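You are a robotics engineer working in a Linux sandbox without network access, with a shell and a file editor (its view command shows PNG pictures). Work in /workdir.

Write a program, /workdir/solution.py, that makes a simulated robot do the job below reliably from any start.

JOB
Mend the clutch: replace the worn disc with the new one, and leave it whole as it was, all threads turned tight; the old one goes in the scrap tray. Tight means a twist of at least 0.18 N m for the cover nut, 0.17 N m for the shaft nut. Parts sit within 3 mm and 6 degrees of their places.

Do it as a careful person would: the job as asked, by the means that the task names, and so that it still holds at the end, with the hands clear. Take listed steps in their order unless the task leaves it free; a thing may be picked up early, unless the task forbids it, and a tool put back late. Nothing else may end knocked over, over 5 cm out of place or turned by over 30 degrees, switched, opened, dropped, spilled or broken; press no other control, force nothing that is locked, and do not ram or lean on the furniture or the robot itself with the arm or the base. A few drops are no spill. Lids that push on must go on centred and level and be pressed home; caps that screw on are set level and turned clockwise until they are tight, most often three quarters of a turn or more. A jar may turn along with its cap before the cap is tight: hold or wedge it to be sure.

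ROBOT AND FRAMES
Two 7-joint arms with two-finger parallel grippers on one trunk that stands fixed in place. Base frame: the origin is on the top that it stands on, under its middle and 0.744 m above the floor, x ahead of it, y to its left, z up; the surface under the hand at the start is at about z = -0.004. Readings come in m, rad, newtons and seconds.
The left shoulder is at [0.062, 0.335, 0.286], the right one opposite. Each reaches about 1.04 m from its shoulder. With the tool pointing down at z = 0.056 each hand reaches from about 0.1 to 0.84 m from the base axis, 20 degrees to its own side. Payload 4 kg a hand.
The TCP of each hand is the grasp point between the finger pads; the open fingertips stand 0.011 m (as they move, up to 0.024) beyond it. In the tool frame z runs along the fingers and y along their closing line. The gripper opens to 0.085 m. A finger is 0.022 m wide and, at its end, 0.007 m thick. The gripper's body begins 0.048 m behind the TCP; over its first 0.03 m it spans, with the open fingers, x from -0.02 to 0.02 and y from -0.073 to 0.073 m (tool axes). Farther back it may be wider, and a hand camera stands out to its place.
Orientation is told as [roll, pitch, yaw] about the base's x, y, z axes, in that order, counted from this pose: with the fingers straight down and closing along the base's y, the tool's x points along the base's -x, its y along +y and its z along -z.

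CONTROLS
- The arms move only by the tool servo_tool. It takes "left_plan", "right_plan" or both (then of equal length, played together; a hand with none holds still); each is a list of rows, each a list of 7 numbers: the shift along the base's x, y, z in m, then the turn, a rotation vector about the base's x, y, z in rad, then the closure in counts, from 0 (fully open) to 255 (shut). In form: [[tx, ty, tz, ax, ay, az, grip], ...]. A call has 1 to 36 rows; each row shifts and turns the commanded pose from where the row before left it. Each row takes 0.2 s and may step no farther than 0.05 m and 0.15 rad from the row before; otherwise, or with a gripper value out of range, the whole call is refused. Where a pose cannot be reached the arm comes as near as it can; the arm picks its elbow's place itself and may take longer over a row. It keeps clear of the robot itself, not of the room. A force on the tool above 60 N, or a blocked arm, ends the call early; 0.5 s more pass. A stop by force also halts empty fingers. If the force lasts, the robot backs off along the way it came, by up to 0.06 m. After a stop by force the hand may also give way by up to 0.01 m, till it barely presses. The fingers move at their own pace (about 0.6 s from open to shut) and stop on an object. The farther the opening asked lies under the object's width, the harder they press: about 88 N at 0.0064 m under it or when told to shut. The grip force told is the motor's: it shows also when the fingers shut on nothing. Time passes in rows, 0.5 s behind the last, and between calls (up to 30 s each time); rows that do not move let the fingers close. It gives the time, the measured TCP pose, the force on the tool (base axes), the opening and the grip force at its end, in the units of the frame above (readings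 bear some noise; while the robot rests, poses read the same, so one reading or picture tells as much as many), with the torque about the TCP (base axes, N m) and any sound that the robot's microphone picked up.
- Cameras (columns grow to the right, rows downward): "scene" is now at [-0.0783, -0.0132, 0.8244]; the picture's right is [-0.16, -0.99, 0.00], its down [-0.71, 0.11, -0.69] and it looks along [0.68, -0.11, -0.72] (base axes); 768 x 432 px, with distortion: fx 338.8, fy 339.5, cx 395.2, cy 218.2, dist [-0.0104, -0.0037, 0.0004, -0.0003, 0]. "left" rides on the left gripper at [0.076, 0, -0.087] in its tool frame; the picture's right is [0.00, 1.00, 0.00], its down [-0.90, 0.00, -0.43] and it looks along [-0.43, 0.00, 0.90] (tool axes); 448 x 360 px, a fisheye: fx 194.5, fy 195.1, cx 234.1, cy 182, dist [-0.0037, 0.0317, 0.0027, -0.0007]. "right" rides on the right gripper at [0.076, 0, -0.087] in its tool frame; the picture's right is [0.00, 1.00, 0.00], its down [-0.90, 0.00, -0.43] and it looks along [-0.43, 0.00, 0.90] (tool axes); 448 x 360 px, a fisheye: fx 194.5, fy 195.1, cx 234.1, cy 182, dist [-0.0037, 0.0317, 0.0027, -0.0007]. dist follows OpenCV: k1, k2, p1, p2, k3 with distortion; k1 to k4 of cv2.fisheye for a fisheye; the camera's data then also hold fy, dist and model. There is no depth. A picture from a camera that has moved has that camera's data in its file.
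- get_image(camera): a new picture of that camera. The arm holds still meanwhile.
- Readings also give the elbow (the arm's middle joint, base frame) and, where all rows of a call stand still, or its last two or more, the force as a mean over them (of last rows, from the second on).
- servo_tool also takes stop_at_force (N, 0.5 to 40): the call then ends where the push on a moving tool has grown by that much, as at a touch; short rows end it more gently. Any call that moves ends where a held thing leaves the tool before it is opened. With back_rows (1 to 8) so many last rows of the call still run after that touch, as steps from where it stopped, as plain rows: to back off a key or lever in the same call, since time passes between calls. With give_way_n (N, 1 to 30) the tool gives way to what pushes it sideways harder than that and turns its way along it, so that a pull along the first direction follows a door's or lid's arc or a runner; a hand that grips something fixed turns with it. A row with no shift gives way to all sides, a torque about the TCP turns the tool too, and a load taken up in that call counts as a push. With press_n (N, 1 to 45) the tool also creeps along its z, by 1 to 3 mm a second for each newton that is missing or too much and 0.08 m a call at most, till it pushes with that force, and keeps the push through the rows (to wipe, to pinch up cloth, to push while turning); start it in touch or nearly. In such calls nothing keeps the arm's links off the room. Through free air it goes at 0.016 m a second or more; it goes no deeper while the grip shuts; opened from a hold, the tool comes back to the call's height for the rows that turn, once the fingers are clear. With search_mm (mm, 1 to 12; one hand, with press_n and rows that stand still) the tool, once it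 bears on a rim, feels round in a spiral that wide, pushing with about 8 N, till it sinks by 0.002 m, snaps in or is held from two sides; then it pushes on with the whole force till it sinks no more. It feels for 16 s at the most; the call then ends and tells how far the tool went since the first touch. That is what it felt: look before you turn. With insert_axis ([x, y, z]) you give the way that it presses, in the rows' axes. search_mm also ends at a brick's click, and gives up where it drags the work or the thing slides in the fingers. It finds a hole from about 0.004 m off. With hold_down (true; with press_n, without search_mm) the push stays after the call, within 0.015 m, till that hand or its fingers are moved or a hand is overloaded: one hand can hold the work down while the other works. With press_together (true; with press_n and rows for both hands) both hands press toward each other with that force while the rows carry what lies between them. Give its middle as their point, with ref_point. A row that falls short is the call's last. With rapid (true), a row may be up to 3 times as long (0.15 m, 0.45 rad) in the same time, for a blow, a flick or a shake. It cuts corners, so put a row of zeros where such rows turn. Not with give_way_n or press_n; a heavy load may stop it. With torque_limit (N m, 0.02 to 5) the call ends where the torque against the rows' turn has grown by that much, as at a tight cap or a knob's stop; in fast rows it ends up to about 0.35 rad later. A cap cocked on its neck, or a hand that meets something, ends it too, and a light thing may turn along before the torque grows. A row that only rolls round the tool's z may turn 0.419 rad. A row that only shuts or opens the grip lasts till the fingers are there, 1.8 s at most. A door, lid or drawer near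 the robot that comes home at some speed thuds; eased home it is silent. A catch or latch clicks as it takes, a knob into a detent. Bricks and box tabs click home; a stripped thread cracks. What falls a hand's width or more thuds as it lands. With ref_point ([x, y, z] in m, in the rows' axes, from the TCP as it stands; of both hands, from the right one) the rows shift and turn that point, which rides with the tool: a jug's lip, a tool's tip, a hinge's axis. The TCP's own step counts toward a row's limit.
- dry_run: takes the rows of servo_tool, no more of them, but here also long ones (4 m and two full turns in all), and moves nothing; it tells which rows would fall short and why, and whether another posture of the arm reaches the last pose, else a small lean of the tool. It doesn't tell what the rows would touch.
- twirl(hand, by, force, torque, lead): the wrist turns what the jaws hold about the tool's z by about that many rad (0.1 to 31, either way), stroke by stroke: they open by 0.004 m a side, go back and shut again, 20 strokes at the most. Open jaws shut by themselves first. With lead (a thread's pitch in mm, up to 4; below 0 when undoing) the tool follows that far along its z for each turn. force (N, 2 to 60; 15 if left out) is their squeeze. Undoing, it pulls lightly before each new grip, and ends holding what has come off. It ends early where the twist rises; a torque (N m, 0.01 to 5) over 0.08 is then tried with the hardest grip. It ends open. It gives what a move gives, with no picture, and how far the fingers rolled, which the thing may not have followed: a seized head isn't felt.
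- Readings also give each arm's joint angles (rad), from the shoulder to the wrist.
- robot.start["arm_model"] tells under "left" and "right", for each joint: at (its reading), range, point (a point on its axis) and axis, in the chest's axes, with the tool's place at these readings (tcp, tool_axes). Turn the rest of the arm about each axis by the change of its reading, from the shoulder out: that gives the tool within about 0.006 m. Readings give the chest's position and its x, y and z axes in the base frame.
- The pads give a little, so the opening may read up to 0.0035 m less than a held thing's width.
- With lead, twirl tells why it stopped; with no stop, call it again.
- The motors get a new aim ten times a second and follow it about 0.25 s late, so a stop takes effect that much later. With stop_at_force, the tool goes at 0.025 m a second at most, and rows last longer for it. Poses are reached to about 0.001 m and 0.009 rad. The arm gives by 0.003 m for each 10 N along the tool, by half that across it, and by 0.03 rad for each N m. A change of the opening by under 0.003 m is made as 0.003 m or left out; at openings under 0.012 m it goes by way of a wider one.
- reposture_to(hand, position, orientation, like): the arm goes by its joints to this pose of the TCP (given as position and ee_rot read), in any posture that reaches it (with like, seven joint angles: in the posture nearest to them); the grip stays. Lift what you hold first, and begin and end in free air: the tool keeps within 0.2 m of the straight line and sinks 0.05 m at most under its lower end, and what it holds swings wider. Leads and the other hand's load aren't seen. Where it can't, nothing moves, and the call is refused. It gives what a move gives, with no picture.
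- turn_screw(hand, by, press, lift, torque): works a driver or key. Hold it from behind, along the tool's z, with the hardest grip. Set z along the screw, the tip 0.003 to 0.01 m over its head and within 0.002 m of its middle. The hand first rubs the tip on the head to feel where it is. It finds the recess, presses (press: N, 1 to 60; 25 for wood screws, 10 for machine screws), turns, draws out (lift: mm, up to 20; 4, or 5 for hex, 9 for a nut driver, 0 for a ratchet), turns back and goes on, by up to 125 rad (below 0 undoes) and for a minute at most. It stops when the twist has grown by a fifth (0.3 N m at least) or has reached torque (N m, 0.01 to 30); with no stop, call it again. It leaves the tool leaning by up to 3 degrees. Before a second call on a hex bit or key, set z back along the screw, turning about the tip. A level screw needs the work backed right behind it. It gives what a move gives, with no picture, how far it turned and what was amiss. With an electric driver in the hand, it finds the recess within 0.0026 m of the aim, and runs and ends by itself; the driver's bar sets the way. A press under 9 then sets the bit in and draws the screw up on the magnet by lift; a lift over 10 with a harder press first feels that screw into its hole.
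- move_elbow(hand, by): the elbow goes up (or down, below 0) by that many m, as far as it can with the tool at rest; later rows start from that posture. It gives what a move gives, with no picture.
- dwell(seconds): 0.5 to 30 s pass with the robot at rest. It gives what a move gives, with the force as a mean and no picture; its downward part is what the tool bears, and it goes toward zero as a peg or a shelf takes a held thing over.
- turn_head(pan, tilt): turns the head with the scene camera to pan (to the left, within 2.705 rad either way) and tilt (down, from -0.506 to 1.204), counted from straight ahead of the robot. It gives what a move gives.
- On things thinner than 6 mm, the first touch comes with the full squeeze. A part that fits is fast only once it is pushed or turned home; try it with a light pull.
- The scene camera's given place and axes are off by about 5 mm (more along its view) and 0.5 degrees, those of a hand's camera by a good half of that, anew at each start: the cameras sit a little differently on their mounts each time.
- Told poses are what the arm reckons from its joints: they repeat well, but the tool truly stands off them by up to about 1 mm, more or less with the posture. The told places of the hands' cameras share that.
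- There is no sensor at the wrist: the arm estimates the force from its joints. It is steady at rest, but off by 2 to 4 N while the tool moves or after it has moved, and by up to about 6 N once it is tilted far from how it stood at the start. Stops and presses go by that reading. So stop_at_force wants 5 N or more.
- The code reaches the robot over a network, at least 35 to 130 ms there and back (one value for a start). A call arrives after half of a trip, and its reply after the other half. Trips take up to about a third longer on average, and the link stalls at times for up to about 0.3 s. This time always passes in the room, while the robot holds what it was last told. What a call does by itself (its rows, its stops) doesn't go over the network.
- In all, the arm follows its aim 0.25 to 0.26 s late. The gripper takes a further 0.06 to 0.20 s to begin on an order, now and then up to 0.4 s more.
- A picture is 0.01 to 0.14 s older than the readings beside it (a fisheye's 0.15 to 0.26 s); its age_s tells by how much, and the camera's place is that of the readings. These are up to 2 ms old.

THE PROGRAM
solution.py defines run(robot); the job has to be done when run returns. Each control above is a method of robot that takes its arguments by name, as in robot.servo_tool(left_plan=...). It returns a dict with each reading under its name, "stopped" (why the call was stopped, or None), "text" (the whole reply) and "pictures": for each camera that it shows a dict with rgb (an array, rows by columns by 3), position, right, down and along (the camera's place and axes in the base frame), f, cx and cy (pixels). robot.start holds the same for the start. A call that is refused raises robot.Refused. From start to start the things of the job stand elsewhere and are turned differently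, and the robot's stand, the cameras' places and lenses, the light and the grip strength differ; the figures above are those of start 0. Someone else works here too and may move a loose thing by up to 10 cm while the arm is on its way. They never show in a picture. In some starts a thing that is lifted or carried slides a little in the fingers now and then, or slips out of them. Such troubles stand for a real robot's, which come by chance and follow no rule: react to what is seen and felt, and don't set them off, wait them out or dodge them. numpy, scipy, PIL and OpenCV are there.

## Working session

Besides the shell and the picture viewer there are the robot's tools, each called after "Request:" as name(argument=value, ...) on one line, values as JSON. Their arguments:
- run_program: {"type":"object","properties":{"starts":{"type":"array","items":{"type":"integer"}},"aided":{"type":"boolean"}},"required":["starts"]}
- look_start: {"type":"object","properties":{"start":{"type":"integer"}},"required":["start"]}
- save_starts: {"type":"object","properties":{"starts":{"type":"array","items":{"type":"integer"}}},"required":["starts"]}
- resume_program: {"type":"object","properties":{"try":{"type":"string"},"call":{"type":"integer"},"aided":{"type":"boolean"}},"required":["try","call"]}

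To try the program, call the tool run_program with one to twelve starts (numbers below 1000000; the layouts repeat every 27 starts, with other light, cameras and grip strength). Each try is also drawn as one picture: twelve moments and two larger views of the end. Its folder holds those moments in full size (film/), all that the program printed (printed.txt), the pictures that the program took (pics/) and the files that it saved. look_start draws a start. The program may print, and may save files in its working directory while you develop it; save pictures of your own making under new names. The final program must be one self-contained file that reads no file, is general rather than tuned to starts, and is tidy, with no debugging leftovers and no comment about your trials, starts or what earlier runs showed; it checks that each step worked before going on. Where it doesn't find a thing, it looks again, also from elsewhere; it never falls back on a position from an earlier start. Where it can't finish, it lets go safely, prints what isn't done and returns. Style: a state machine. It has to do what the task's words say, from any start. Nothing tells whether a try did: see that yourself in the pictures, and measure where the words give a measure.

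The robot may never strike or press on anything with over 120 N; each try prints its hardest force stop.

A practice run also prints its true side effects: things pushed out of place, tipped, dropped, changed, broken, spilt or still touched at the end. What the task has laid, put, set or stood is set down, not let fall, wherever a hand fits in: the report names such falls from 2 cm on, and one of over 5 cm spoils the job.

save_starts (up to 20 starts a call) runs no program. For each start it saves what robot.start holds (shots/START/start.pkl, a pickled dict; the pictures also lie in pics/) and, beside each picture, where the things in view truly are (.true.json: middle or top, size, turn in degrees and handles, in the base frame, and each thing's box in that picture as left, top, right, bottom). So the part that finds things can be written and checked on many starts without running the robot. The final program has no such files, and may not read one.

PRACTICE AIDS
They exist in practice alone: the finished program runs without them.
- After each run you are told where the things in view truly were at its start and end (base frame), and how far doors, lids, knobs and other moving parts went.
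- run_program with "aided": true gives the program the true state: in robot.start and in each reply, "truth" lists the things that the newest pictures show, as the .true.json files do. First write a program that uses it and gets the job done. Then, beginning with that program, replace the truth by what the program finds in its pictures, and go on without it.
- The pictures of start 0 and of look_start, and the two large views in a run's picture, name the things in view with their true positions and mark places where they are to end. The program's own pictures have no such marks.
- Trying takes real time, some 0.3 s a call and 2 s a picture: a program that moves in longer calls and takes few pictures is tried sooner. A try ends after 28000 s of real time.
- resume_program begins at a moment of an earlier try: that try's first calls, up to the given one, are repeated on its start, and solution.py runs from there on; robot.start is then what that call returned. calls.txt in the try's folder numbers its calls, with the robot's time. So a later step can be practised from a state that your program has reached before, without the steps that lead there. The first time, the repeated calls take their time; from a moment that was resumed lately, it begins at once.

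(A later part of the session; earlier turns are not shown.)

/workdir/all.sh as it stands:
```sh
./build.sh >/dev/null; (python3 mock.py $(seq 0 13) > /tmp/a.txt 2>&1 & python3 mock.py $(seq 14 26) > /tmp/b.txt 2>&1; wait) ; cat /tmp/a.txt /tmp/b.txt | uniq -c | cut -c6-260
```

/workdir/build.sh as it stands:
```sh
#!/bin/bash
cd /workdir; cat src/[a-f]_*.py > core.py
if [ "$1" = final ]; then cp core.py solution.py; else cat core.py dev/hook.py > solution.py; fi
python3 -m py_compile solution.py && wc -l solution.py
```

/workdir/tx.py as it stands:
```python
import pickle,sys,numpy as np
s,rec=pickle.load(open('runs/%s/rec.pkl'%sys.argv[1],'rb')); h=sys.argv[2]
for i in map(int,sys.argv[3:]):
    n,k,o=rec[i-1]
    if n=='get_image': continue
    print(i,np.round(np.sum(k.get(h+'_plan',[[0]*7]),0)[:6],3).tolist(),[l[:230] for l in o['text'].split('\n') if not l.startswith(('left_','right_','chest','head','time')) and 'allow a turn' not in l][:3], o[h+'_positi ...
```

```bash
cd /workdir && python3 tx.py 040_start152 right 181 182 187 188 263 264 265 | cut -c1-420; grep -n "T\[.*y" runs/040_start152/log.txt | head -0; sed -n '/^#176 /,/^#183 /p' runs/040_start152/log.txt | cut -c1-150
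```

```text
181 [0, 0, 0, 0, 0, 0] ['right hand out of reach, approached as far as the arm can: row 1'] [0.9071, -0.5131, 0.3194] [-0.012, 1.201, 2.655] [0.014, 0.831, 0.208, 1.203, 1.641, 0.262, -1.925]
182 [-0.0, 0.0, -0.255, -0.001, 0.001, 0.0] [] [0.9065, -0.5136, 0.0664] [-0.009, 1.201, 2.658] [-0.127, 1.237, -0.075, 1.236, 2.485, 0.639, -2.662]
187 [0.0, 0.001, -0.355, 0.001, -0.001, 0.001] ['the right forearm leant on something, up to 7 N'] [0.9071, -0.5127, 0.0641] [0.009, 1.199, 2.679] [0.382, 1.482, 1.066, 1.26, 0.087, -0.307, -1.265]
188 [0.0, 0.0, 0.03, -0.001, -0.001, -0.002] [] [0.9066, -0.5138, 0.095] [0.009, 1.197, 2.677] [0.374, 1.403, 1.035, 1.285, 0.141, -0.295, -1.241]
263 [-0.0, 0.0, -0.205, 0.001, -0.0, 0.001] [] [0.9448, -0.359, 0.0648] [0.014, 1.199, 3.124] [-0.058, 1.244, -0.045, 1.213, -0.01, -0.515, 0.058]
264 [0.0, -0.0, -0.045, 0.001, -0.0, 0.001] ['the right wrist leant on something, up to 7 N'] [0.9466, -0.3627, 0.023] [-0.007, 1.202, 3.102] [-0.066, 1.335, -0.051, 1.161, 0.005, -0.557, 0.047]
265 [0.0, 0.0, 0.03, 0.001, 0.002, 0.004] ['the right wrist leant on something, up to 6 N'] [0.9455, -0.359, 0.0505] [-0.007, 1.202, 3.11] [-0.066, 1.278, -0.056, 1.196, 0.012, -0.532, 0.047]
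#176 r [-36.6 19.7 250.0] > [624.3 -639.9 321.3] F-1,0,1 Tz0.22 w25.5 g0
#177 r [116.0 14.3 -0.3] r-0.12 > [739.4 -625.9 319.2] F-1,1,0 Tz0.15 w25.5 g0
#178 r [85.9 28.5 0.7] r-0.11 > [825.5 -597.9 320.9] F-1,-0,-1 Tz0.42 w25.5 g0
#179 r [53.8 38.6 -0.1] r-0.09 > [879.8 -558.0 321.0] F-1,-1,-1 Tz0.22 w25.5 g0
#180 r [27.3 45.4 -0.2] r-0.06 > [906.9 -514.6 320.9] F-1,-1,-1 Tz0.19 w25.5 g0
#181 r move_elbow> [907.1 -513.1 319.4] F0,-2,-1 Tz0.18 w25.5 g0
#182 r z-255.2 > [906.5 -513.6 66.4] F-0,-1,-1 Tz0.18 w25.5 g0
#183 r z354.0 > [907.0 -513.9 419.9] F-1,-0,-2 Tz0.21 w25.5 g0
```

```bash
cd /workdir && bash all.sh 2>&1 | awk '{print $2,$7}' | tr '\n' ';'; echo; grep -c Traceback /tmp/a.txt /tmp/b.txt; awk 'length>120{print FILENAME": "FNR}' src/*.py; ./build.sh final && cmp solution.py core.py && rm -rf src_041 && cp -r src src_041
```

```text
0 28;1 15;2 10;3 21;4 20;5 32;6 31;7 39;8 32;10 28;11 26;12 17;13 28;14 42;15 11;16 35;17 35;18 33;19 35;20 31;21 50;22 42;23 18;24 36;25 44;26 21;
/tmp/a.txt:0
/tmp/b.txt:0
1644 solution.py
```

Request:
run_program(starts=[162,163,164,165,166,167,169,172,174,177,179,187])

```text
start 162: the program ran to its end; ended at 1590 s after 833 calls; force stops 0; side effects: none; picture: runs/041_start162/film.png
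truly, at the start (base frame, m): clutch cover middle [0.646, -0.316, 0.064], turned 88.0 degrees; belt pulley middle [0.646, -0.316, 0.106], turned 88.0 degrees; cover nut middle [0.643, -0.39, 0.057], turned -117.0 degrees; cover nut middle [0.649, -0.242, 0.057], turned -55.0 degrees; shaft nut middle [0.646, -0.316, 0.123], turned 55.0 degrees; waistband patch middle [0.206, -0.669, 0.014], turned -92.0 degrees; zip sample middle [0.155, -0.581, 0.016], turned -92.0 degrees; leaflet middle [0.365, -0.815, 0.135], turned -92.0 degrees; leaflet middle [0.519, 0.059, 0.135], turned -92.0 degrees; sample rest middle [0.154, -0.602, 0.004], turned -92.0 degrees; button fly sample middle [0.158, -0.515, 0.014], turned -92.0 degrees; pocket sample middle [0.106, -0.665, 0.014], turned -92.0 degrees; felt washer middle [0.282, 0.136, 0.015], turned -92.0 degrees; felt washer middle [0.284, 0.194, 0.015], turned -92.0 degrees; leaflet middle [0.43, -0.377, 0.135], turned 88.0 degrees; tension nut middle [0.26, -0.372, 0.013], turned -92.0 degrees
truly, at the end (base frame, m): clutch cover middle [0.646, -0.316, 0.064], turned 88.0 degrees; belt pulley middle [0.645, -0.316, 0.106], turned 87.0 degrees; cover nut middle [0.643, -0.39, 0.057], turned -57.0 degrees; cover nut middle [0.649, -0.242, 0.057], turned -22.0 degrees; shaft nut middle [0.646, -0.316, 0.122], turned 50.0 degrees; leaflet middle [0.365, -0.815, 0.135], turned -92.0 degrees; leaflet middle [0.396, 0.985, 0.135], turned -92.0 degrees; waistband patch middle [0.206, -0.669, 0.014], turned -92.0 degrees; trims board middle [0.141, -0.876, 0.015], turned -92.0 degrees
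The new disc is in, the nuts are tight and the worn disc lies in the scrap tray.

start 163: the program ran to its end; ended at 1485 s after 832 calls; force stops 0; side effects: none; picture: runs/041_start163/film.png
truly, at the start (base frame, m): clutch cover middle [0.703, -0.328, 0.06], turned 95.0 degrees; belt pulley middle [0.703, -0.328, 0.103], turned 95.0 degrees; cover nut middle [0.71, -0.402, 0.053], turned 95.0 degrees; cover nut middle [0.696, -0.254, 0.055], turned -33.0 degrees; shaft nut middle [0.703, -0.328, 0.12], turned 95.0 degrees; leaflet middle [0.527, 0.027, 0.131], turned -85.0 degrees; leaflet middle [0.497, -0.418, 0.131], turned 95.0 degrees; tension nut middle [0.324, -0.316, 0.009], turned -85.0 degrees; felt washer middle [0.287, 0.065, 0.012], turned -85.0 degrees; felt washer middle [0.281, 0.129, 0.012], turned -85.0 degrees; tension nut middle [0.33, -0.379, 0.009], turned -85.0 degrees; beehive spring middle [0.261, -0.322, 0.01], turned -85.0 degrees; tension disc middle [0.224, 0.059, 0.012], turned -85.0 degrees; felt washer middle [0.275, 0.192, 0.012], turned -85.0 degrees; beehive spring middle [0.267, -0.385, 0.01], turned -85.0 degrees; tension disc middle [0.218, 0.123, 0.012], turned -85.0 degrees
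truly, at the end (base frame, m): clutch cover middle [0.704, -0.328, 0.06], turned 96.0 degrees; belt pulley middle [0.704, -0.328, 0.103], turned 95.0 degrees; cover nut middle [0.71, -0.402, 0.053], turned 105.0 degrees; cover nut middle [0.696, -0.254, 0.053], turned 13.0 degrees; shaft nut middle [0.703, -0.328, 0.12], turned -68.0 degrees; worn disc middle [0.832, -0.079, 0.006], turned 116.0 degrees; scrap tray top [0.827, -0.071, -0.004], turned 144.0 degrees; leaflet middle [0.28, 0.927, 0.131], turned -85.0 degrees; leaflet middle [0.492, -0.861, 0.131], turned -85.0 degrees; waistband patch middle [0.315, -0.731, 0.013], turned -85.0 degrees; pocket sample middle [0.214, -0.741, 0.013], turned -85.0 degrees; zip sample middle [0.253, -0.659, 0.014], turned -85.0 degrees; trims board middle [0.279, -0.951, 0.01], turned -85.0 degrees; sample rest middle [0.255, -0.678, 0.001], turned -85.0 degrees
pick_up cover: it is not where it was
The new disc is in, the nuts are tight and the worn disc lies in the scrap tray.

start 164: the program ran to its end; ended at 1483 s after 798 calls; force stops 0; side effects: none; picture: runs/041_start164/film.png
truly, at the start (base frame, m): new disc middle [0.969, 0.155, 0.004], turned -82.0 degrees; clutch cover middle [0.658, -0.284, 0.062], turned 85.0 degrees; belt pulley middle [0.658, -0.284, 0.105], turned 85.0 degrees; cover nut middle [0.651, -0.359, 0.056], turned 143.0 degrees; cover nut middle [0.664, -0.209, 0.056], turned -32.0 degrees; shaft nut middle [0.658, -0.284, 0.122], turned -128.0 degrees; leaflet middle [0.457, -0.336, 0.123], turned 82.0 degrees; tension nut middle [0.278, -0.268, 0.009], turned -95.0 degrees; tension nut middle [0.273, -0.328, 0.009], turned -95.0 degrees; tension nut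 middle [0.283, -0.208, 0.009], turned -95.0 degrees; leaflet middle [0.547, 0.096, 0.123], turned -95.0 degrees; beehive spring middle [0.218, -0.263, 0.01], turned -95.0 degrees; beehive spring middle [0.213, -0.323, 0.01], turned -95.0 degrees; beehive spring middle [0.223, -0.203, 0.01], turned -95.0 degrees; felt washer middle [0.318, 0.177, 0.013], turned -95.0 degrees; spring board middle [0.218, -0.263, -0.002], turned -95.0 degrees
truly, at the end (base frame, m): new disc middle [0.658, -0.284, 0.038], turned -131.0 degrees; clutch cover middle [0.658, -0.285, 0.062], turned 85.0 degrees; belt pulley middle [0.658, -0.284, 0.105], turned 85.0 degrees; cover nut middle [0.651, -0.359, 0.055], turned -117.0 degrees; cover nut middle [0.664, -0.209, 0.055], turned 163.0 degrees; shaft nut middle [0.658, -0.284, 0.122], turned 15.0 degrees; worn disc middle [0.782, 0.07, 0.008], turned 110.0 degrees; scrap tray top [0.781, 0.068, -0.003], turned 36.0 degrees; leaflet middle [0.355, -0.771, 0.123], turned -95.0 degrees; leaflet middle [0.464, 1.026, 0.123], turned -95.0 degrees; trims board middle [0.129, -0.822, 0.013], turned -95.0 degrees
The new disc is in, the nuts are tight and the worn disc lies in the scrap tray.

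start 165: the program ran to its end; ended at 1890 s after 1061 calls; force stops 0; side effects: none; picture: runs/041_start165/film.png
truly, at the start (base frame, m): new disc middle [0.867, 0.195, 0.004], turned 84.0 degrees; clutch cover middle [0.676, -0.276, 0.063], turned 85.0 degrees; belt pulley middle [0.676, -0.276, 0.107], turned 85.0 degrees; cover nut middle [0.669, -0.351, 0.056], turned 85.0 degrees; cover nut middle [0.682, -0.201, 0.056], turned 85.0 degrees; shaft nut middle [0.676, -0.276, 0.125], turned -84.0 degrees; scrap tray top [0.789, -0.08, -0.002], turned 134.0 degrees; leaflet middle [0.566, 0.105, 0.133], turned -95.0 degrees; leaflet middle [0.457, -0.327, 0.133], turned 85.0 degrees; tension nut middle [0.293, -0.258, 0.01], turned -95.0 degrees; tension nut middle [0.288, -0.316, 0.01], turned -95.0 degrees; tension nut middle [0.298, -0.201, 0.01], turned -95.0 degrees; beehive spring middle [0.236, -0.253, 0.011], turned -95.0 degrees; beehive spring middle [0.231, -0.311, 0.011], turned -95.0 degrees; beehive spring middle [0.241, -0.196, 0.011], turned -95.0 degrees; spring board middle [0.236, -0.253, -0.002], turned -95.0 degrees
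truly, at the end (base frame, m): new disc middle [0.676, -0.276, 0.038], turned -6.0 degrees; clutch cover middle [0.676, -0.276, 0.063], turned 85.0 degrees; belt pulley middle [0.676, -0.276, 0.106], turned 85.0 degrees; cover nut middle [0.669, -0.351, 0.056], turned 70.0 degrees; cover nut middle [0.682, -0.201, 0.056], turned 64.0 degrees; shaft nut middle [0.676, -0.276, 0.123], turned 173.0 degrees; worn disc middle [0.79, -0.084, 0.008], turned 113.0 degrees; scrap tray top [0.789, -0.08, -0.002], turned 134.0 degrees; leaflet middle [0.372, -0.762, 0.133], turned -95.0 degrees; trims board middle [0.146, -0.813, 0.012], turned -95.0 degrees; leaflet middle [0.486, 1.035, 0.133], turned -95.0 degrees
take_off cover: it slipped out of the fingers
The new disc is in, the nuts are tight and the worn disc lies in the scrap tray.

start 166: the program ran to its end; ended at 1614 s after 850 calls; force stops 0; side effects: none; picture: runs/041_start166/film.png
truly, at the start (base frame, m): new disc middle [0.77, 0.163, 0.01], turned -176.0 degrees; clutch cover middle [0.674, -0.267, 0.068], turned 92.0 degrees; belt pulley middle [0.674, -0.267, 0.112], turned 92.0 degrees; cover nut middle [0.676, -0.343, 0.063], turned -168.0 degrees; cover nut middle [0.672, -0.192, 0.061], turned 92.0 degrees; shaft nut middle [0.674, -0.267, 0.128], turned 92.0 degrees; leaflet middle [0.523, 0.099, 0.133], turned -88.0 degrees; waistband patch middle [0.256, -0.651, 0.018], turned -88.0 degrees; zip sample middle [0.202, -0.564, 0.02], turned -88.0 degrees; leaflet middle [0.427, -0.784, 0.133], turned -88.0 degrees; felt washer middle [0.285, 0.155, 0.019], turned -88.0 degrees; pocket sample middle [0.161, -0.653, 0.018], turned -88.0 degrees; sample rest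 middle [0.203, -0.585, 0.008], turned -88.0 degrees; button fly sample middle [0.2, -0.495, 0.018], turned -88.0 degrees; eyelet bar middle [0.308, -0.037, 0.009], turned -88.0 degrees; felt washer middle [0.284, 0.218, 0.019], turned -88.0 degrees
truly, at the end (base frame, m): clutch cover middle [0.675, -0.267, 0.068], turned 91.0 degrees; belt pulley middle [0.674, -0.267, 0.112], turned 91.0 degrees; cover nut middle [0.676, -0.343, 0.061], turned 55.0 degrees; cover nut middle [0.672, -0.192, 0.061], turned 129.0 degrees; shaft nut middle [0.674, -0.267, 0.128], turned 11.0 degrees; worn disc middle [0.857, -0.044, 0.014], turned 91.0 degrees; scrap tray top [0.857, -0.043, 0.004], turned 126.0 degrees; leaflet middle [0.427, -0.784, 0.133], turned -88.0 degrees; leaflet middle [0.339, 1.014, 0.133], turned -88.0 degrees; trims board middle [0.208, -0.86, 0.019], turned -88.0 degrees; leaflet middle [0.383, 0.575, 0.133], turned 92.0 degrees; waistband patch middle [0.256, -0.651, 0.018], turned -88.0 degrees; pocket sample middle [0.161, -0.653, 0.018], turned -88.0 degrees
fit pulley: it slipped out of the fingers
The new disc is in, the nuts are tight and the worn disc lies in the scrap tray.

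start 167: the program ran to its end; ended at 1799 s after 1001 calls; force stops 0; side effects: none; picture: runs/041_start167/film.png
truly, at the start (base frame, m): new disc middle [0.925, 0.193, 0.001], turned -47.0 degrees; clutch cover middle [0.677, -0.226, 0.061], turned 92.0 degrees; belt pulley middle [0.677, -0.226, 0.105], turned 92.0 degrees; cover nut middle [0.679, -0.303, 0.055], turned -143.0 degrees; cover nut middle [0.675, -0.148, 0.055], turned -162.0 degrees; shaft nut middle [0.677, -0.226, 0.122], turned 92.0 degrees; scrap tray top [0.902, -0.091, -0.006], turned 125.0 degrees; leaflet middle [0.465, -0.302, 0.129], turned 92.0 degrees; leaflet middle [0.525, 0.14, 0.129], turned -88.0 degrees; tension nut middle [0.295, -0.252, 0.006], turned -88.0 degrees; tension nut middle [0.293, -0.195, 0.006], turned -88.0 degrees; tension nut middle [0.297, -0.309, 0.006], turned -88.0 degrees; beehive spring middle [0.237, -0.254, 0.006], turned -88.0 degrees; felt washer middle [0.28, 0.201, 0.008], turned -88.0 degrees; beehive spring middle [0.236, -0.196, 0.006], turned -88.0 degrees; beehive spring middle [0.239, -0.311, 0.006], turned -88.0 degrees
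truly, at the end (base frame, m): 
park cover: it slipped out of the fingers
fit shaft nut: it slipped out of the fingers
stand_up shaft nut: the fingers did not find it
The new disc is in, the nuts are tight and the worn disc lies in the scrap tray.

start 169: the program ran to its end; ended at 2289 s after 1418 calls; force stops 0; side effects: none; picture: runs/041_start169/film.png
truly, at the start (base frame, m): new disc middle [0.059, -0.202, 0.009], turned 127.0 degrees; clutch cover middle [0.303, 0.179, 0.071], turned -96.0 degrees; belt pulley middle [0.303, 0.179, 0.117], turned -96.0 degrees; cover nut middle [0.311, 0.259, 0.065], turned -84.0 degrees; cover nut middle [0.295, 0.1, 0.064], turned -96.0 degrees; shaft nut middle [0.303, 0.179, 0.135], turned -96.0 degrees; scrap tray top [0.201, -0.021, 0.002], turned -80.0 degrees; leaflet middle [0.406, -0.203, 0.137], turned 84.0 degrees; scrap tray middle [0.201, -0.021, 0.009], turned -80.0 degrees; leaflet middle [0.522, 0.227, 0.137], turned -96.0 degrees; eyelet bar middle [0.637, -0.096, 0.008], turned 84.0 degrees
truly, at the end (base frame, m): clutch cover middle [0.303, 0.179, 0.071], turned -96.0 degrees; belt pulley middle [0.303, 0.179, 0.117], turned -100.0 degrees; cover nut middle [0.311, 0.259, 0.064], turned -135.0 degrees; cover nut middle [0.295, 0.1, 0.064], turned -156.0 degrees; shaft nut middle [0.303, 0.179, 0.135], turned -63.0 degrees; worn disc middle [0.201, -0.02, 0.013], turned 118.0 degrees; scrap tray top [0.201, -0.021, 0.002], turned -80.0 degrees; square mast middle [0.351, 0.657, 0.114], turned -96.0 degrees; overlock cone middle [0.246, 0.708, 0.049], turned -96.0 degrees; overlock cone middle [0.156, 0.717, 0.049], turned -96.0 degrees; leaflet middle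 [0.484, -0.694, 0.137], turned -96.0 degrees; cone adapter middle [0.168, 0.836, 0.02], turned -96.0 degrees; overlock cone middle [0.237, 0.618, 0.049], turned -96.0 degrees; thread guide arm middle [0.245, 0.919, 0.009], turned -96.0 degrees; thread stand base middle [0.377, 0.905, 0.042], turned -96.0 degrees; overlock cone middle [0.147, 0.627, 0.049], turned -96.0 degrees
park spring: it slipped out of the fingers
The new disc is in, the nuts are tight and the worn disc lies in the scrap tray.

start 172: the program ran to its end; ended at 1954 s after 1051 calls; force stops 0; side effects: none; picture: runs/041_start172/film.png
truly, at the start (base frame, m): new disc middle [0.922, -0.156, 0.007], turned 69.0 degrees; clutch cover middle [0.692, -0.326, 0.065], turned 95.0 degrees; belt pulley middle [0.692, -0.326, 0.107], turned 95.0 degrees; cover nut middle [0.698, -0.399, 0.059], turned -120.0 degrees; cover nut middle [0.685, -0.252, 0.058], turned 95.0 degrees; shaft nut middle [0.692, -0.326, 0.125], turned -19.0 degrees; leaflet middle [0.519, 0.031, 0.135], turned -85.0 degrees; zip sample middle [0.238, -0.652, 0.018], turned -85.0 degrees; button fly sample middle [0.233, -0.591, 0.016], turned -85.0 degrees; felt washer middle [0.277, 0.074, 0.017], turned -85.0 degrees; eyelet bar middle [0.312, -0.117, 0.007], turned -85.0 degrees; waistband patch middle [0.293, -0.727, 0.016], turned -85.0 degrees; sample rest middle [0.24, -0.671, 0.006], turned -85.0 degrees; pocket sample middle [0.205, -0.734, 0.016], turned -85.0 degrees; felt washer middle [0.272, 0.135, 0.017], turned -85.0 degrees; felt washer middle [0.267, 0.196, 0.017], turned -85.0 degrees
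truly, at the end (base frame, m): new disc middle [0.692, -0.326, 0.041], turned 88.0 degrees; clutch cover middle [0.692, -0.325, 0.065], turned 95.0 degrees; spacer collar middle [0.692, -0.326, 0.093], turned 103.0 degrees; belt pulley middle [0.691, -0.325, 0.107], turned 101.0 degrees; cover nut middle [0.698, -0.399, 0.058], turned -1.0 degrees; cover nut middle [0.685, -0.252, 0.058], turned -121.0 degrees; shaft nut middle [0.692, -0.326, 0.123], turned 125.0 degrees; worn disc middle [0.78, 0.232, 0.012], turned 119.0 degrees; scrap tray top [0.779, 0.233, 0.002], turned 95.0 degrees; leaflet middle [0.28, 0.934, 0.135], turned -85.0 degrees; leaflet middle [0.476, -0.856, 0.135], turned -85.0 degrees; waistband patch middle [0.293, -0.727, 0.016], turned -85.0 degrees; pocket sample middle [0.205, -0.734, 0.016], turned -85.0 degrees; trims board middle [0.262, -0.945, 0.016], turned -85.0 degrees; zip sample middle [0.238, -0.652, 0.018], turned -85.0 degrees; sample rest middle [0.24, -0.671, 0.006], turned -85.0 degrees
park spacer: it slipped out of the fingers
pick_up spacer: it slipped out of the fingers
the cover nut has slid in the fingers: taking it anew
pick_up pulley: the fingers did not find it
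The new disc is in, the nuts are tight and the worn disc lies in the scrap tray.

start 174: the program ran to its end; ended at 1733 s after 952 calls; force stops 0; side effects: none; picture: runs/041_start174/film.png
truly, at the start (base frame, m): clutch cover middle [0.676, -0.249, 0.06], turned 87.0 degrees; belt pulley middle [0.676, -0.249, 0.103], turned 87.0 degrees; cover nut middle [0.672, -0.323, 0.053], turned 87.0 degrees; cover nut middle [0.681, -0.175, 0.053], turned 87.0 degrees; shaft nut middle [0.676, -0.249, 0.12], turned 7.0 degrees; leaflet middle [0.557, 0.129, 0.125], turned -93.0 degrees; leaflet middle [0.459, -0.306, 0.125], turned 87.0 degrees; tension nut middle [0.288, -0.296, 0.008], turned -93.0 degrees; tension nut middle [0.291, -0.241, 0.008], turned -93.0 degrees; tension nut middle [0.295, -0.185, 0.008], turned -93.0 degrees; eyelet bar middle [0.331, 0.013, 0.002], turned -93.0 degrees; beehive spring middle [0.233, -0.293, 0.01], turned -93.0 degrees; beehive spring middle [0.236, -0.237, 0.01], turned -93.0 degrees; felt washer middle [0.324, 0.207, 0.012], turned -93.0 degrees; beehive spring middle [0.239, -0.182, 0.01], turned -93.0 degrees; spring board middle [0.236, -0.237, -0.003], turned -93.0 degrees
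truly, at the end (base frame, m): new disc middle [0.676, -0.249, 0.036], turned -87.0 degrees; clutch spring middle [0.676, -0.249, 0.055], turned 87.0 degrees; clutch cover middle [0.677, -0.249, 0.06], turned 87.0 degrees; belt pulley middle [0.676, -0.249, 0.103], turned 87.0 degrees; cover nut middle [0.672, -0.323, 0.053], turned -108.0 degrees; cover nut middle [0.681, -0.175, 0.053], turned -110.0 degrees; shaft nut middle [0.676, -0.249, 0.119], turned 56.0 degrees; worn disc middle [0.811, -0.01, 0.006], turned 102.0 degrees; scrap tray top [0.811, -0.012, -0.004], turned 173.0 degrees; leaflet middle [0.384, -0.742, 0.125], turned -93.0 degrees; trims board middle [0.16, -0.799, 0.012], turned -93.0 degrees; leaflet middle [0.459, 0.616, 0.125], turned 87.0 degrees
The new disc is in, the nuts are tight and the worn disc lies in the scrap tray.

start 177: the program ran to its end; ended at 1573 s after 881 calls; force stops 0; side effects: none; picture: runs/041_start177/film.png
truly, at the start (base frame, m): clutch cover middle [0.666, -0.281, 0.071], turned 84.0 degrees; belt pulley middle [0.666, -0.281, 0.117], turned 84.0 degrees; cover nut middle [0.658, -0.361, 0.064], turned 84.0 degrees; cover nut middle [0.673, -0.202, 0.064], turned -45.0 degrees; shaft nut middle [0.666, -0.281, 0.136], turned 156.0 degrees; scrap tray top [0.879, -0.062, 0.003], turned 20.0 degrees; leaflet middle [0.446, -0.33, 0.133], turned 84.0 degrees; leaflet middle [0.561, 0.101, 0.133], turned -96.0 degrees; felt washer middle [0.334, 0.185, 0.019], turned -96.0 degrees; eyelet bar middle [0.331, -0.007, 0.007], turned -96.0 degrees; tension nut middle [0.282, -0.258, 0.014], turned -96.0 degrees; tension nut middle [0.276, -0.314, 0.014], turned -96.0 degrees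; tension disc middle [0.27, 0.191, 0.018], turned -96.0 degrees; tension nut middle [0.287, -0.203, 0.014], turned -96.0 degrees; felt washer middle [0.34, 0.248, 0.019], turned -96.0 degrees; beehive spring middle [0.226, -0.253, 0.015], turned -96.0 degrees
truly, at the end (base frame, m): new disc middle [0.666, -0.281, 0.045], turned -147.0 degrees; clutch cover middle [0.666, -0.282, 0.071], turned 84.0 degrees; belt pulley middle [0.665, -0.281, 0.117], turned 84.0 degrees; cover nut middle [0.658, -0.361, 0.064], turned -169.0 degrees; cover nut middle [0.673, -0.202, 0.064], turned 72.0 degrees; shaft nut middle [0.666, -0.281, 0.135], turned -78.0 degrees; worn disc middle [0.883, -0.059, 0.014], turned 98.0 degrees; scrap tray top [0.879, -0.062, 0.003], turned 20.0 degrees; leaflet middle [0.355, -0.763, 0.133], turned -96.0 degrees; trims board middle [0.129, -0.811, 0.017], turned -96.0 degrees
pick_up cover nut: the fingers did not find it
The new disc is in, the nuts are tight and the worn disc lies in the scrap tray.

start 179: the program ran to its end; ended at 1804 s after 1022 calls; force stops 0; side effects: none; picture: runs/041_start179/film.png
truly, at the start (base frame, m): clutch cover middle [0.703, -0.29, 0.058], turned 96.0 degrees; belt pulley middle [0.703, -0.29, 0.1], turned 96.0 degrees; cover nut middle [0.71, -0.363, 0.052], turned -132.0 degrees; cover nut middle [0.696, -0.216, 0.051], turned 96.0 degrees; shaft nut middle [0.703, -0.29, 0.116], turned 96.0 degrees; leaflet middle [0.526, 0.064, 0.114], turned -84.0 degrees; leaflet middle [0.521, -0.381, 0.114], turned 94.0 degrees; tension nut middle [0.321, -0.282, 0.007], turned -84.0 degrees; tension nut middle [0.327, -0.342, 0.007], turned -84.0 degrees; beehive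 spring middle [0.261, -0.288, 0.007], turned -84.0 degrees; beehive spring middle [0.267, -0.348, 0.007], turned -84.0 degrees; tension nut middle [0.333, -0.402, 0.007], turned -84.0 degrees; spring board middle [0.267, -0.348, -0.005], turned -84.0 degrees; beehive spring middle [0.273, -0.408, 0.007], turned -84.0 degrees; seat bush middle [0.201, -0.294, 0.004], turned -84.0 degrees; seat bush middle [0.207, -0.354, 0.004], turned -84.0 degrees
truly, at the end (base frame, m): 
take_off spacer: it slipped out of the fingers
take_off spacer: it slipped out of the fingers
fit shaft nut: it slipped out of the fingers
The new disc is in, the nuts are tight and the worn disc lies in the scrap tray.

start 187: the program ran to its end; ended at 2422 s after 1372 calls; force stops 0; side effects: tension upper was pushed out of place; kit box leaflet was pushed out of place; tension set leaflet was pushed out of place; picture: runs/041_start187/film.png
truly, at the start (base frame, m): new disc middle [0.197, -0.173, 0.011], turned -34.0 degrees; clutch cover middle [0.262, 0.259, 0.072], turned -84.0 degrees; belt pulley middle [0.262, 0.259, 0.117], turned -84.0 degrees; cover nut middle [0.255, 0.338, 0.065], turned -84.0 degrees; cover nut middle [0.27, 0.181, 0.065], turned -84.0 degrees; shaft nut middle [0.262, 0.259, 0.137], turned 83.0 degrees; scrap tray top [0.175, 0.076, 0.004], turned -161.0 degrees; leaflet middle [0.44, -0.095, 0.136], turned 96.0 degrees; leaflet middle [0.468, 0.35, 0.136], turned -84.0 degrees; scrap tray middle [0.175, 0.076, 0.011], turned -161.0 degrees; eyelet bar middle [0.645, 0.056, 0.01], turned 96.0 degrees
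truly, at the end (base frame, m): clutch cover middle [0.263, 0.26, 0.072], turned -84.0 degrees; spacer collar middle [0.74, -0.214, 0.023], turned -177.0 degrees; belt pulley middle [0.261, 0.44, 0.009], turned -95.0 degrees; cover nut middle [0.255, 0.338, 0.065], turned -66.0 degrees; cover nut middle [0.27, 0.181, 0.065], turned 155.0 degrees; shaft nut middle [0.201, -0.059, 0.008], turned 154.0 degrees; worn disc middle [0.175, 0.075, 0.015], turned -51.0 degrees; scrap tray top [0.175, 0.076, 0.004], turned -161.0 degrees; leaflet middle [0.472, 0.793, 0.136], turned 96.0 degrees; overlock cone middle [0.101, 0.766, 0.046], turned -84.0 degrees; overlock cone middle [0.11, 0.676, 0.046], turned -84.0 degrees
the cover has slid in the fingers: taking it anew
park cover: it slipped out of the fingers
pick_up spacer: it is not where it was
pick_up spacer: it slipped out of the fingers
park spacer: it slipped out of the fingers
stand_up spacer: the fingers did not find it
stand_up spacer: the fingers did not find it
pick_up spacer: it is not where it was
pick_up spacer: it is not where it was
search spacer: it is nowhere to be seen
search spacer: it is nowhere to be seen
pick_up spacer: it is not where it was
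search spacer: it is nowhere to be seen
search spacer: it is nowhere to be seen
search spacer: it is nowhere to be seen
Not done: the spacer is not fitted; the pulley is not fitted; the shaft nut is not fitted
```

```bash
cd /workdir && ls && ls runs | tail -30
```

```text
__pycache__
all.sh
br.sh
build.sh
clr.py
cmpm.py
core.py
dev
drops.py
ds.py
ed.py
elb.py
elb2.py
ev.py
ev.sh
ev1.py
lg.sh
lst.py
mock.py
mont.py
moved.py
off.py
ov.py
pics
pv.py
rmap.py
rs.sh
runs
shots
slide.py
solution.py
src
src_017
src_023
src_031
src_034
src_041
start0
t1.py
t2.py
t20.py
t21.py
t3.py
t30.py
t4.py
t40.py
t41.py
t42.py
t43.py
t44.py
t45.py
t46.py
t5.py
t6.py
t7.py
t8.py
truth.pkl
tw.py
tw2.py
tx.py
v
why.py
035_start153
035_start154
035_start155
035_start156
035_start158
036_start139
036_start152
037_start139
037_start146
037_start153
037_start155
038_start139
039_start106
039_start146
039_start152
039_start156
040_start139
040_start152
041_start162
041_start163
041_start164
041_start165
041_start166
041_start167
041_start169
041_start172
041_start174
041_start177
041_start179
041_start187
```

```bash
cd /workdir && cat build.sh all.sh pv.py && wc -l src/*.py && diff -r src src_041 && echo same
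```

```text
#!/bin/bash
cd /workdir; cat src/[a-f]_*.py > core.py
if [ "$1" = final ]; then cp core.py solution.py; else cat core.py dev/hook.py > solution.py; fi
python3 -m py_compile solution.py && wc -l solution.py
./build.sh >/dev/null; (python3 mock.py $(seq 0 13) > /tmp/a.txt 2>&1 & python3 mock.py $(seq 14 26) > /tmp/b.txt 2>&1; wait) ; cat /tmp/a.txt /tmp/b.txt | uniq -c | cut -c6-260
"""views from a run's pics folder (final builds have no rec.pkl)"""
import json,glob,sys,re
from PIL import Image
exec(open('/workdir/core.py').read())
CAM=np.array([[0,1,0],[-.903,0,-.43],[-.43,0,.903]])
def view(f,opening=.085):
    p=json.load(open(f[:-4]+'.json')); p['rgb']=np.array(Image.open(f).convert('RGB')); p['position']=np.array(p['position']); p.setdefault('model','x'); v=View(p); v.cam=f[:-4].split('_')[-1]; v.n=int(f.split('/')[-1].split('_')[0])
    if v.cam!='scene':
        T=v.axes.T@CAM; v.tcp=p['position']-T@[.076,0,-.087]; v.mount(T,np.zeros(6)); v.hide_fingers(v.tcp,opening)
    return v
def files(run): return sorted(glob.glob(f'/workdir/runs/{run}/pics/*.png'),key=lambda f:int(f.split('/')[-1].split('_')[0]))[3:]
def survey(run):
    V=[view(f) for f in files(run)[:12]]; green={c:bench_tone([w for w in V if w.cam==c]) for c in('scene','left','right')}
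    for v in V: v.name_colours(green[v.cam])
    found=[match_rings(V,r,level_grid([.5,0,0],.6,.85,.005)) for r in(CLUTCH_RINGS,NEW_DISC.scaled(.96).rings,TRAY_RINGS)]
    ax,d,t=(p for p,_ in found)
    return V,green,found,Room(V,[(ax,.11),(d,.065),(t,.11)])
def drawroom(R,marks=(),k=4):
    im=np.dstack([255-np.clip(R.top*800,0,255)]*3).astype(np.uint8); im[(R.bare>0)&(R.top==0)]=(170,220,170); im[(R.bare>.045)]=(120,200,120)
    im=cv2.resize(im[::-1,::-1],None,fx=k,fy=k,interpolation=0); px=lambda p:(int((.95-p[1])*100*k+k/2),int((1.15-p[0])*100*k+k/2))
    for p,r,c in marks: cv2.circle(im,px(p),int(r*100*k),c,1 if r>.008 else -1)
    return im
def crop(v,p,half,px=150,im=None):
    u=v.project(np.array(p,float)); h=half*v.lens['f']/np.linalg.norm(p-v.origin); k=px/2/h
    return cv2.warpAffine(v.lens['rgb'][...,::-1] if im is None else im,np.array([[k,0,px/2-k*u[0]],[0,k,px/2-k*u[1]]]),(px,px),flags=cv2.INTER_CUBIC)
def sheet(ims,cols,f='/workdir/v/a.png'):
    ims=ims+[ims[0]*0]*(-len(ims)%cols); cv2.imwrite(f,np.vstack([np.hstack(ims[i:i+cols]) for i in range(0,len(ims),cols)]))
   83 src/a_head.py
  238 src/b_vision.py
   72 src/c_room.py
  284 src/d_arm.py
  108 src/e_parts.py
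  859 src/f_job.py
 1644 total
same
```

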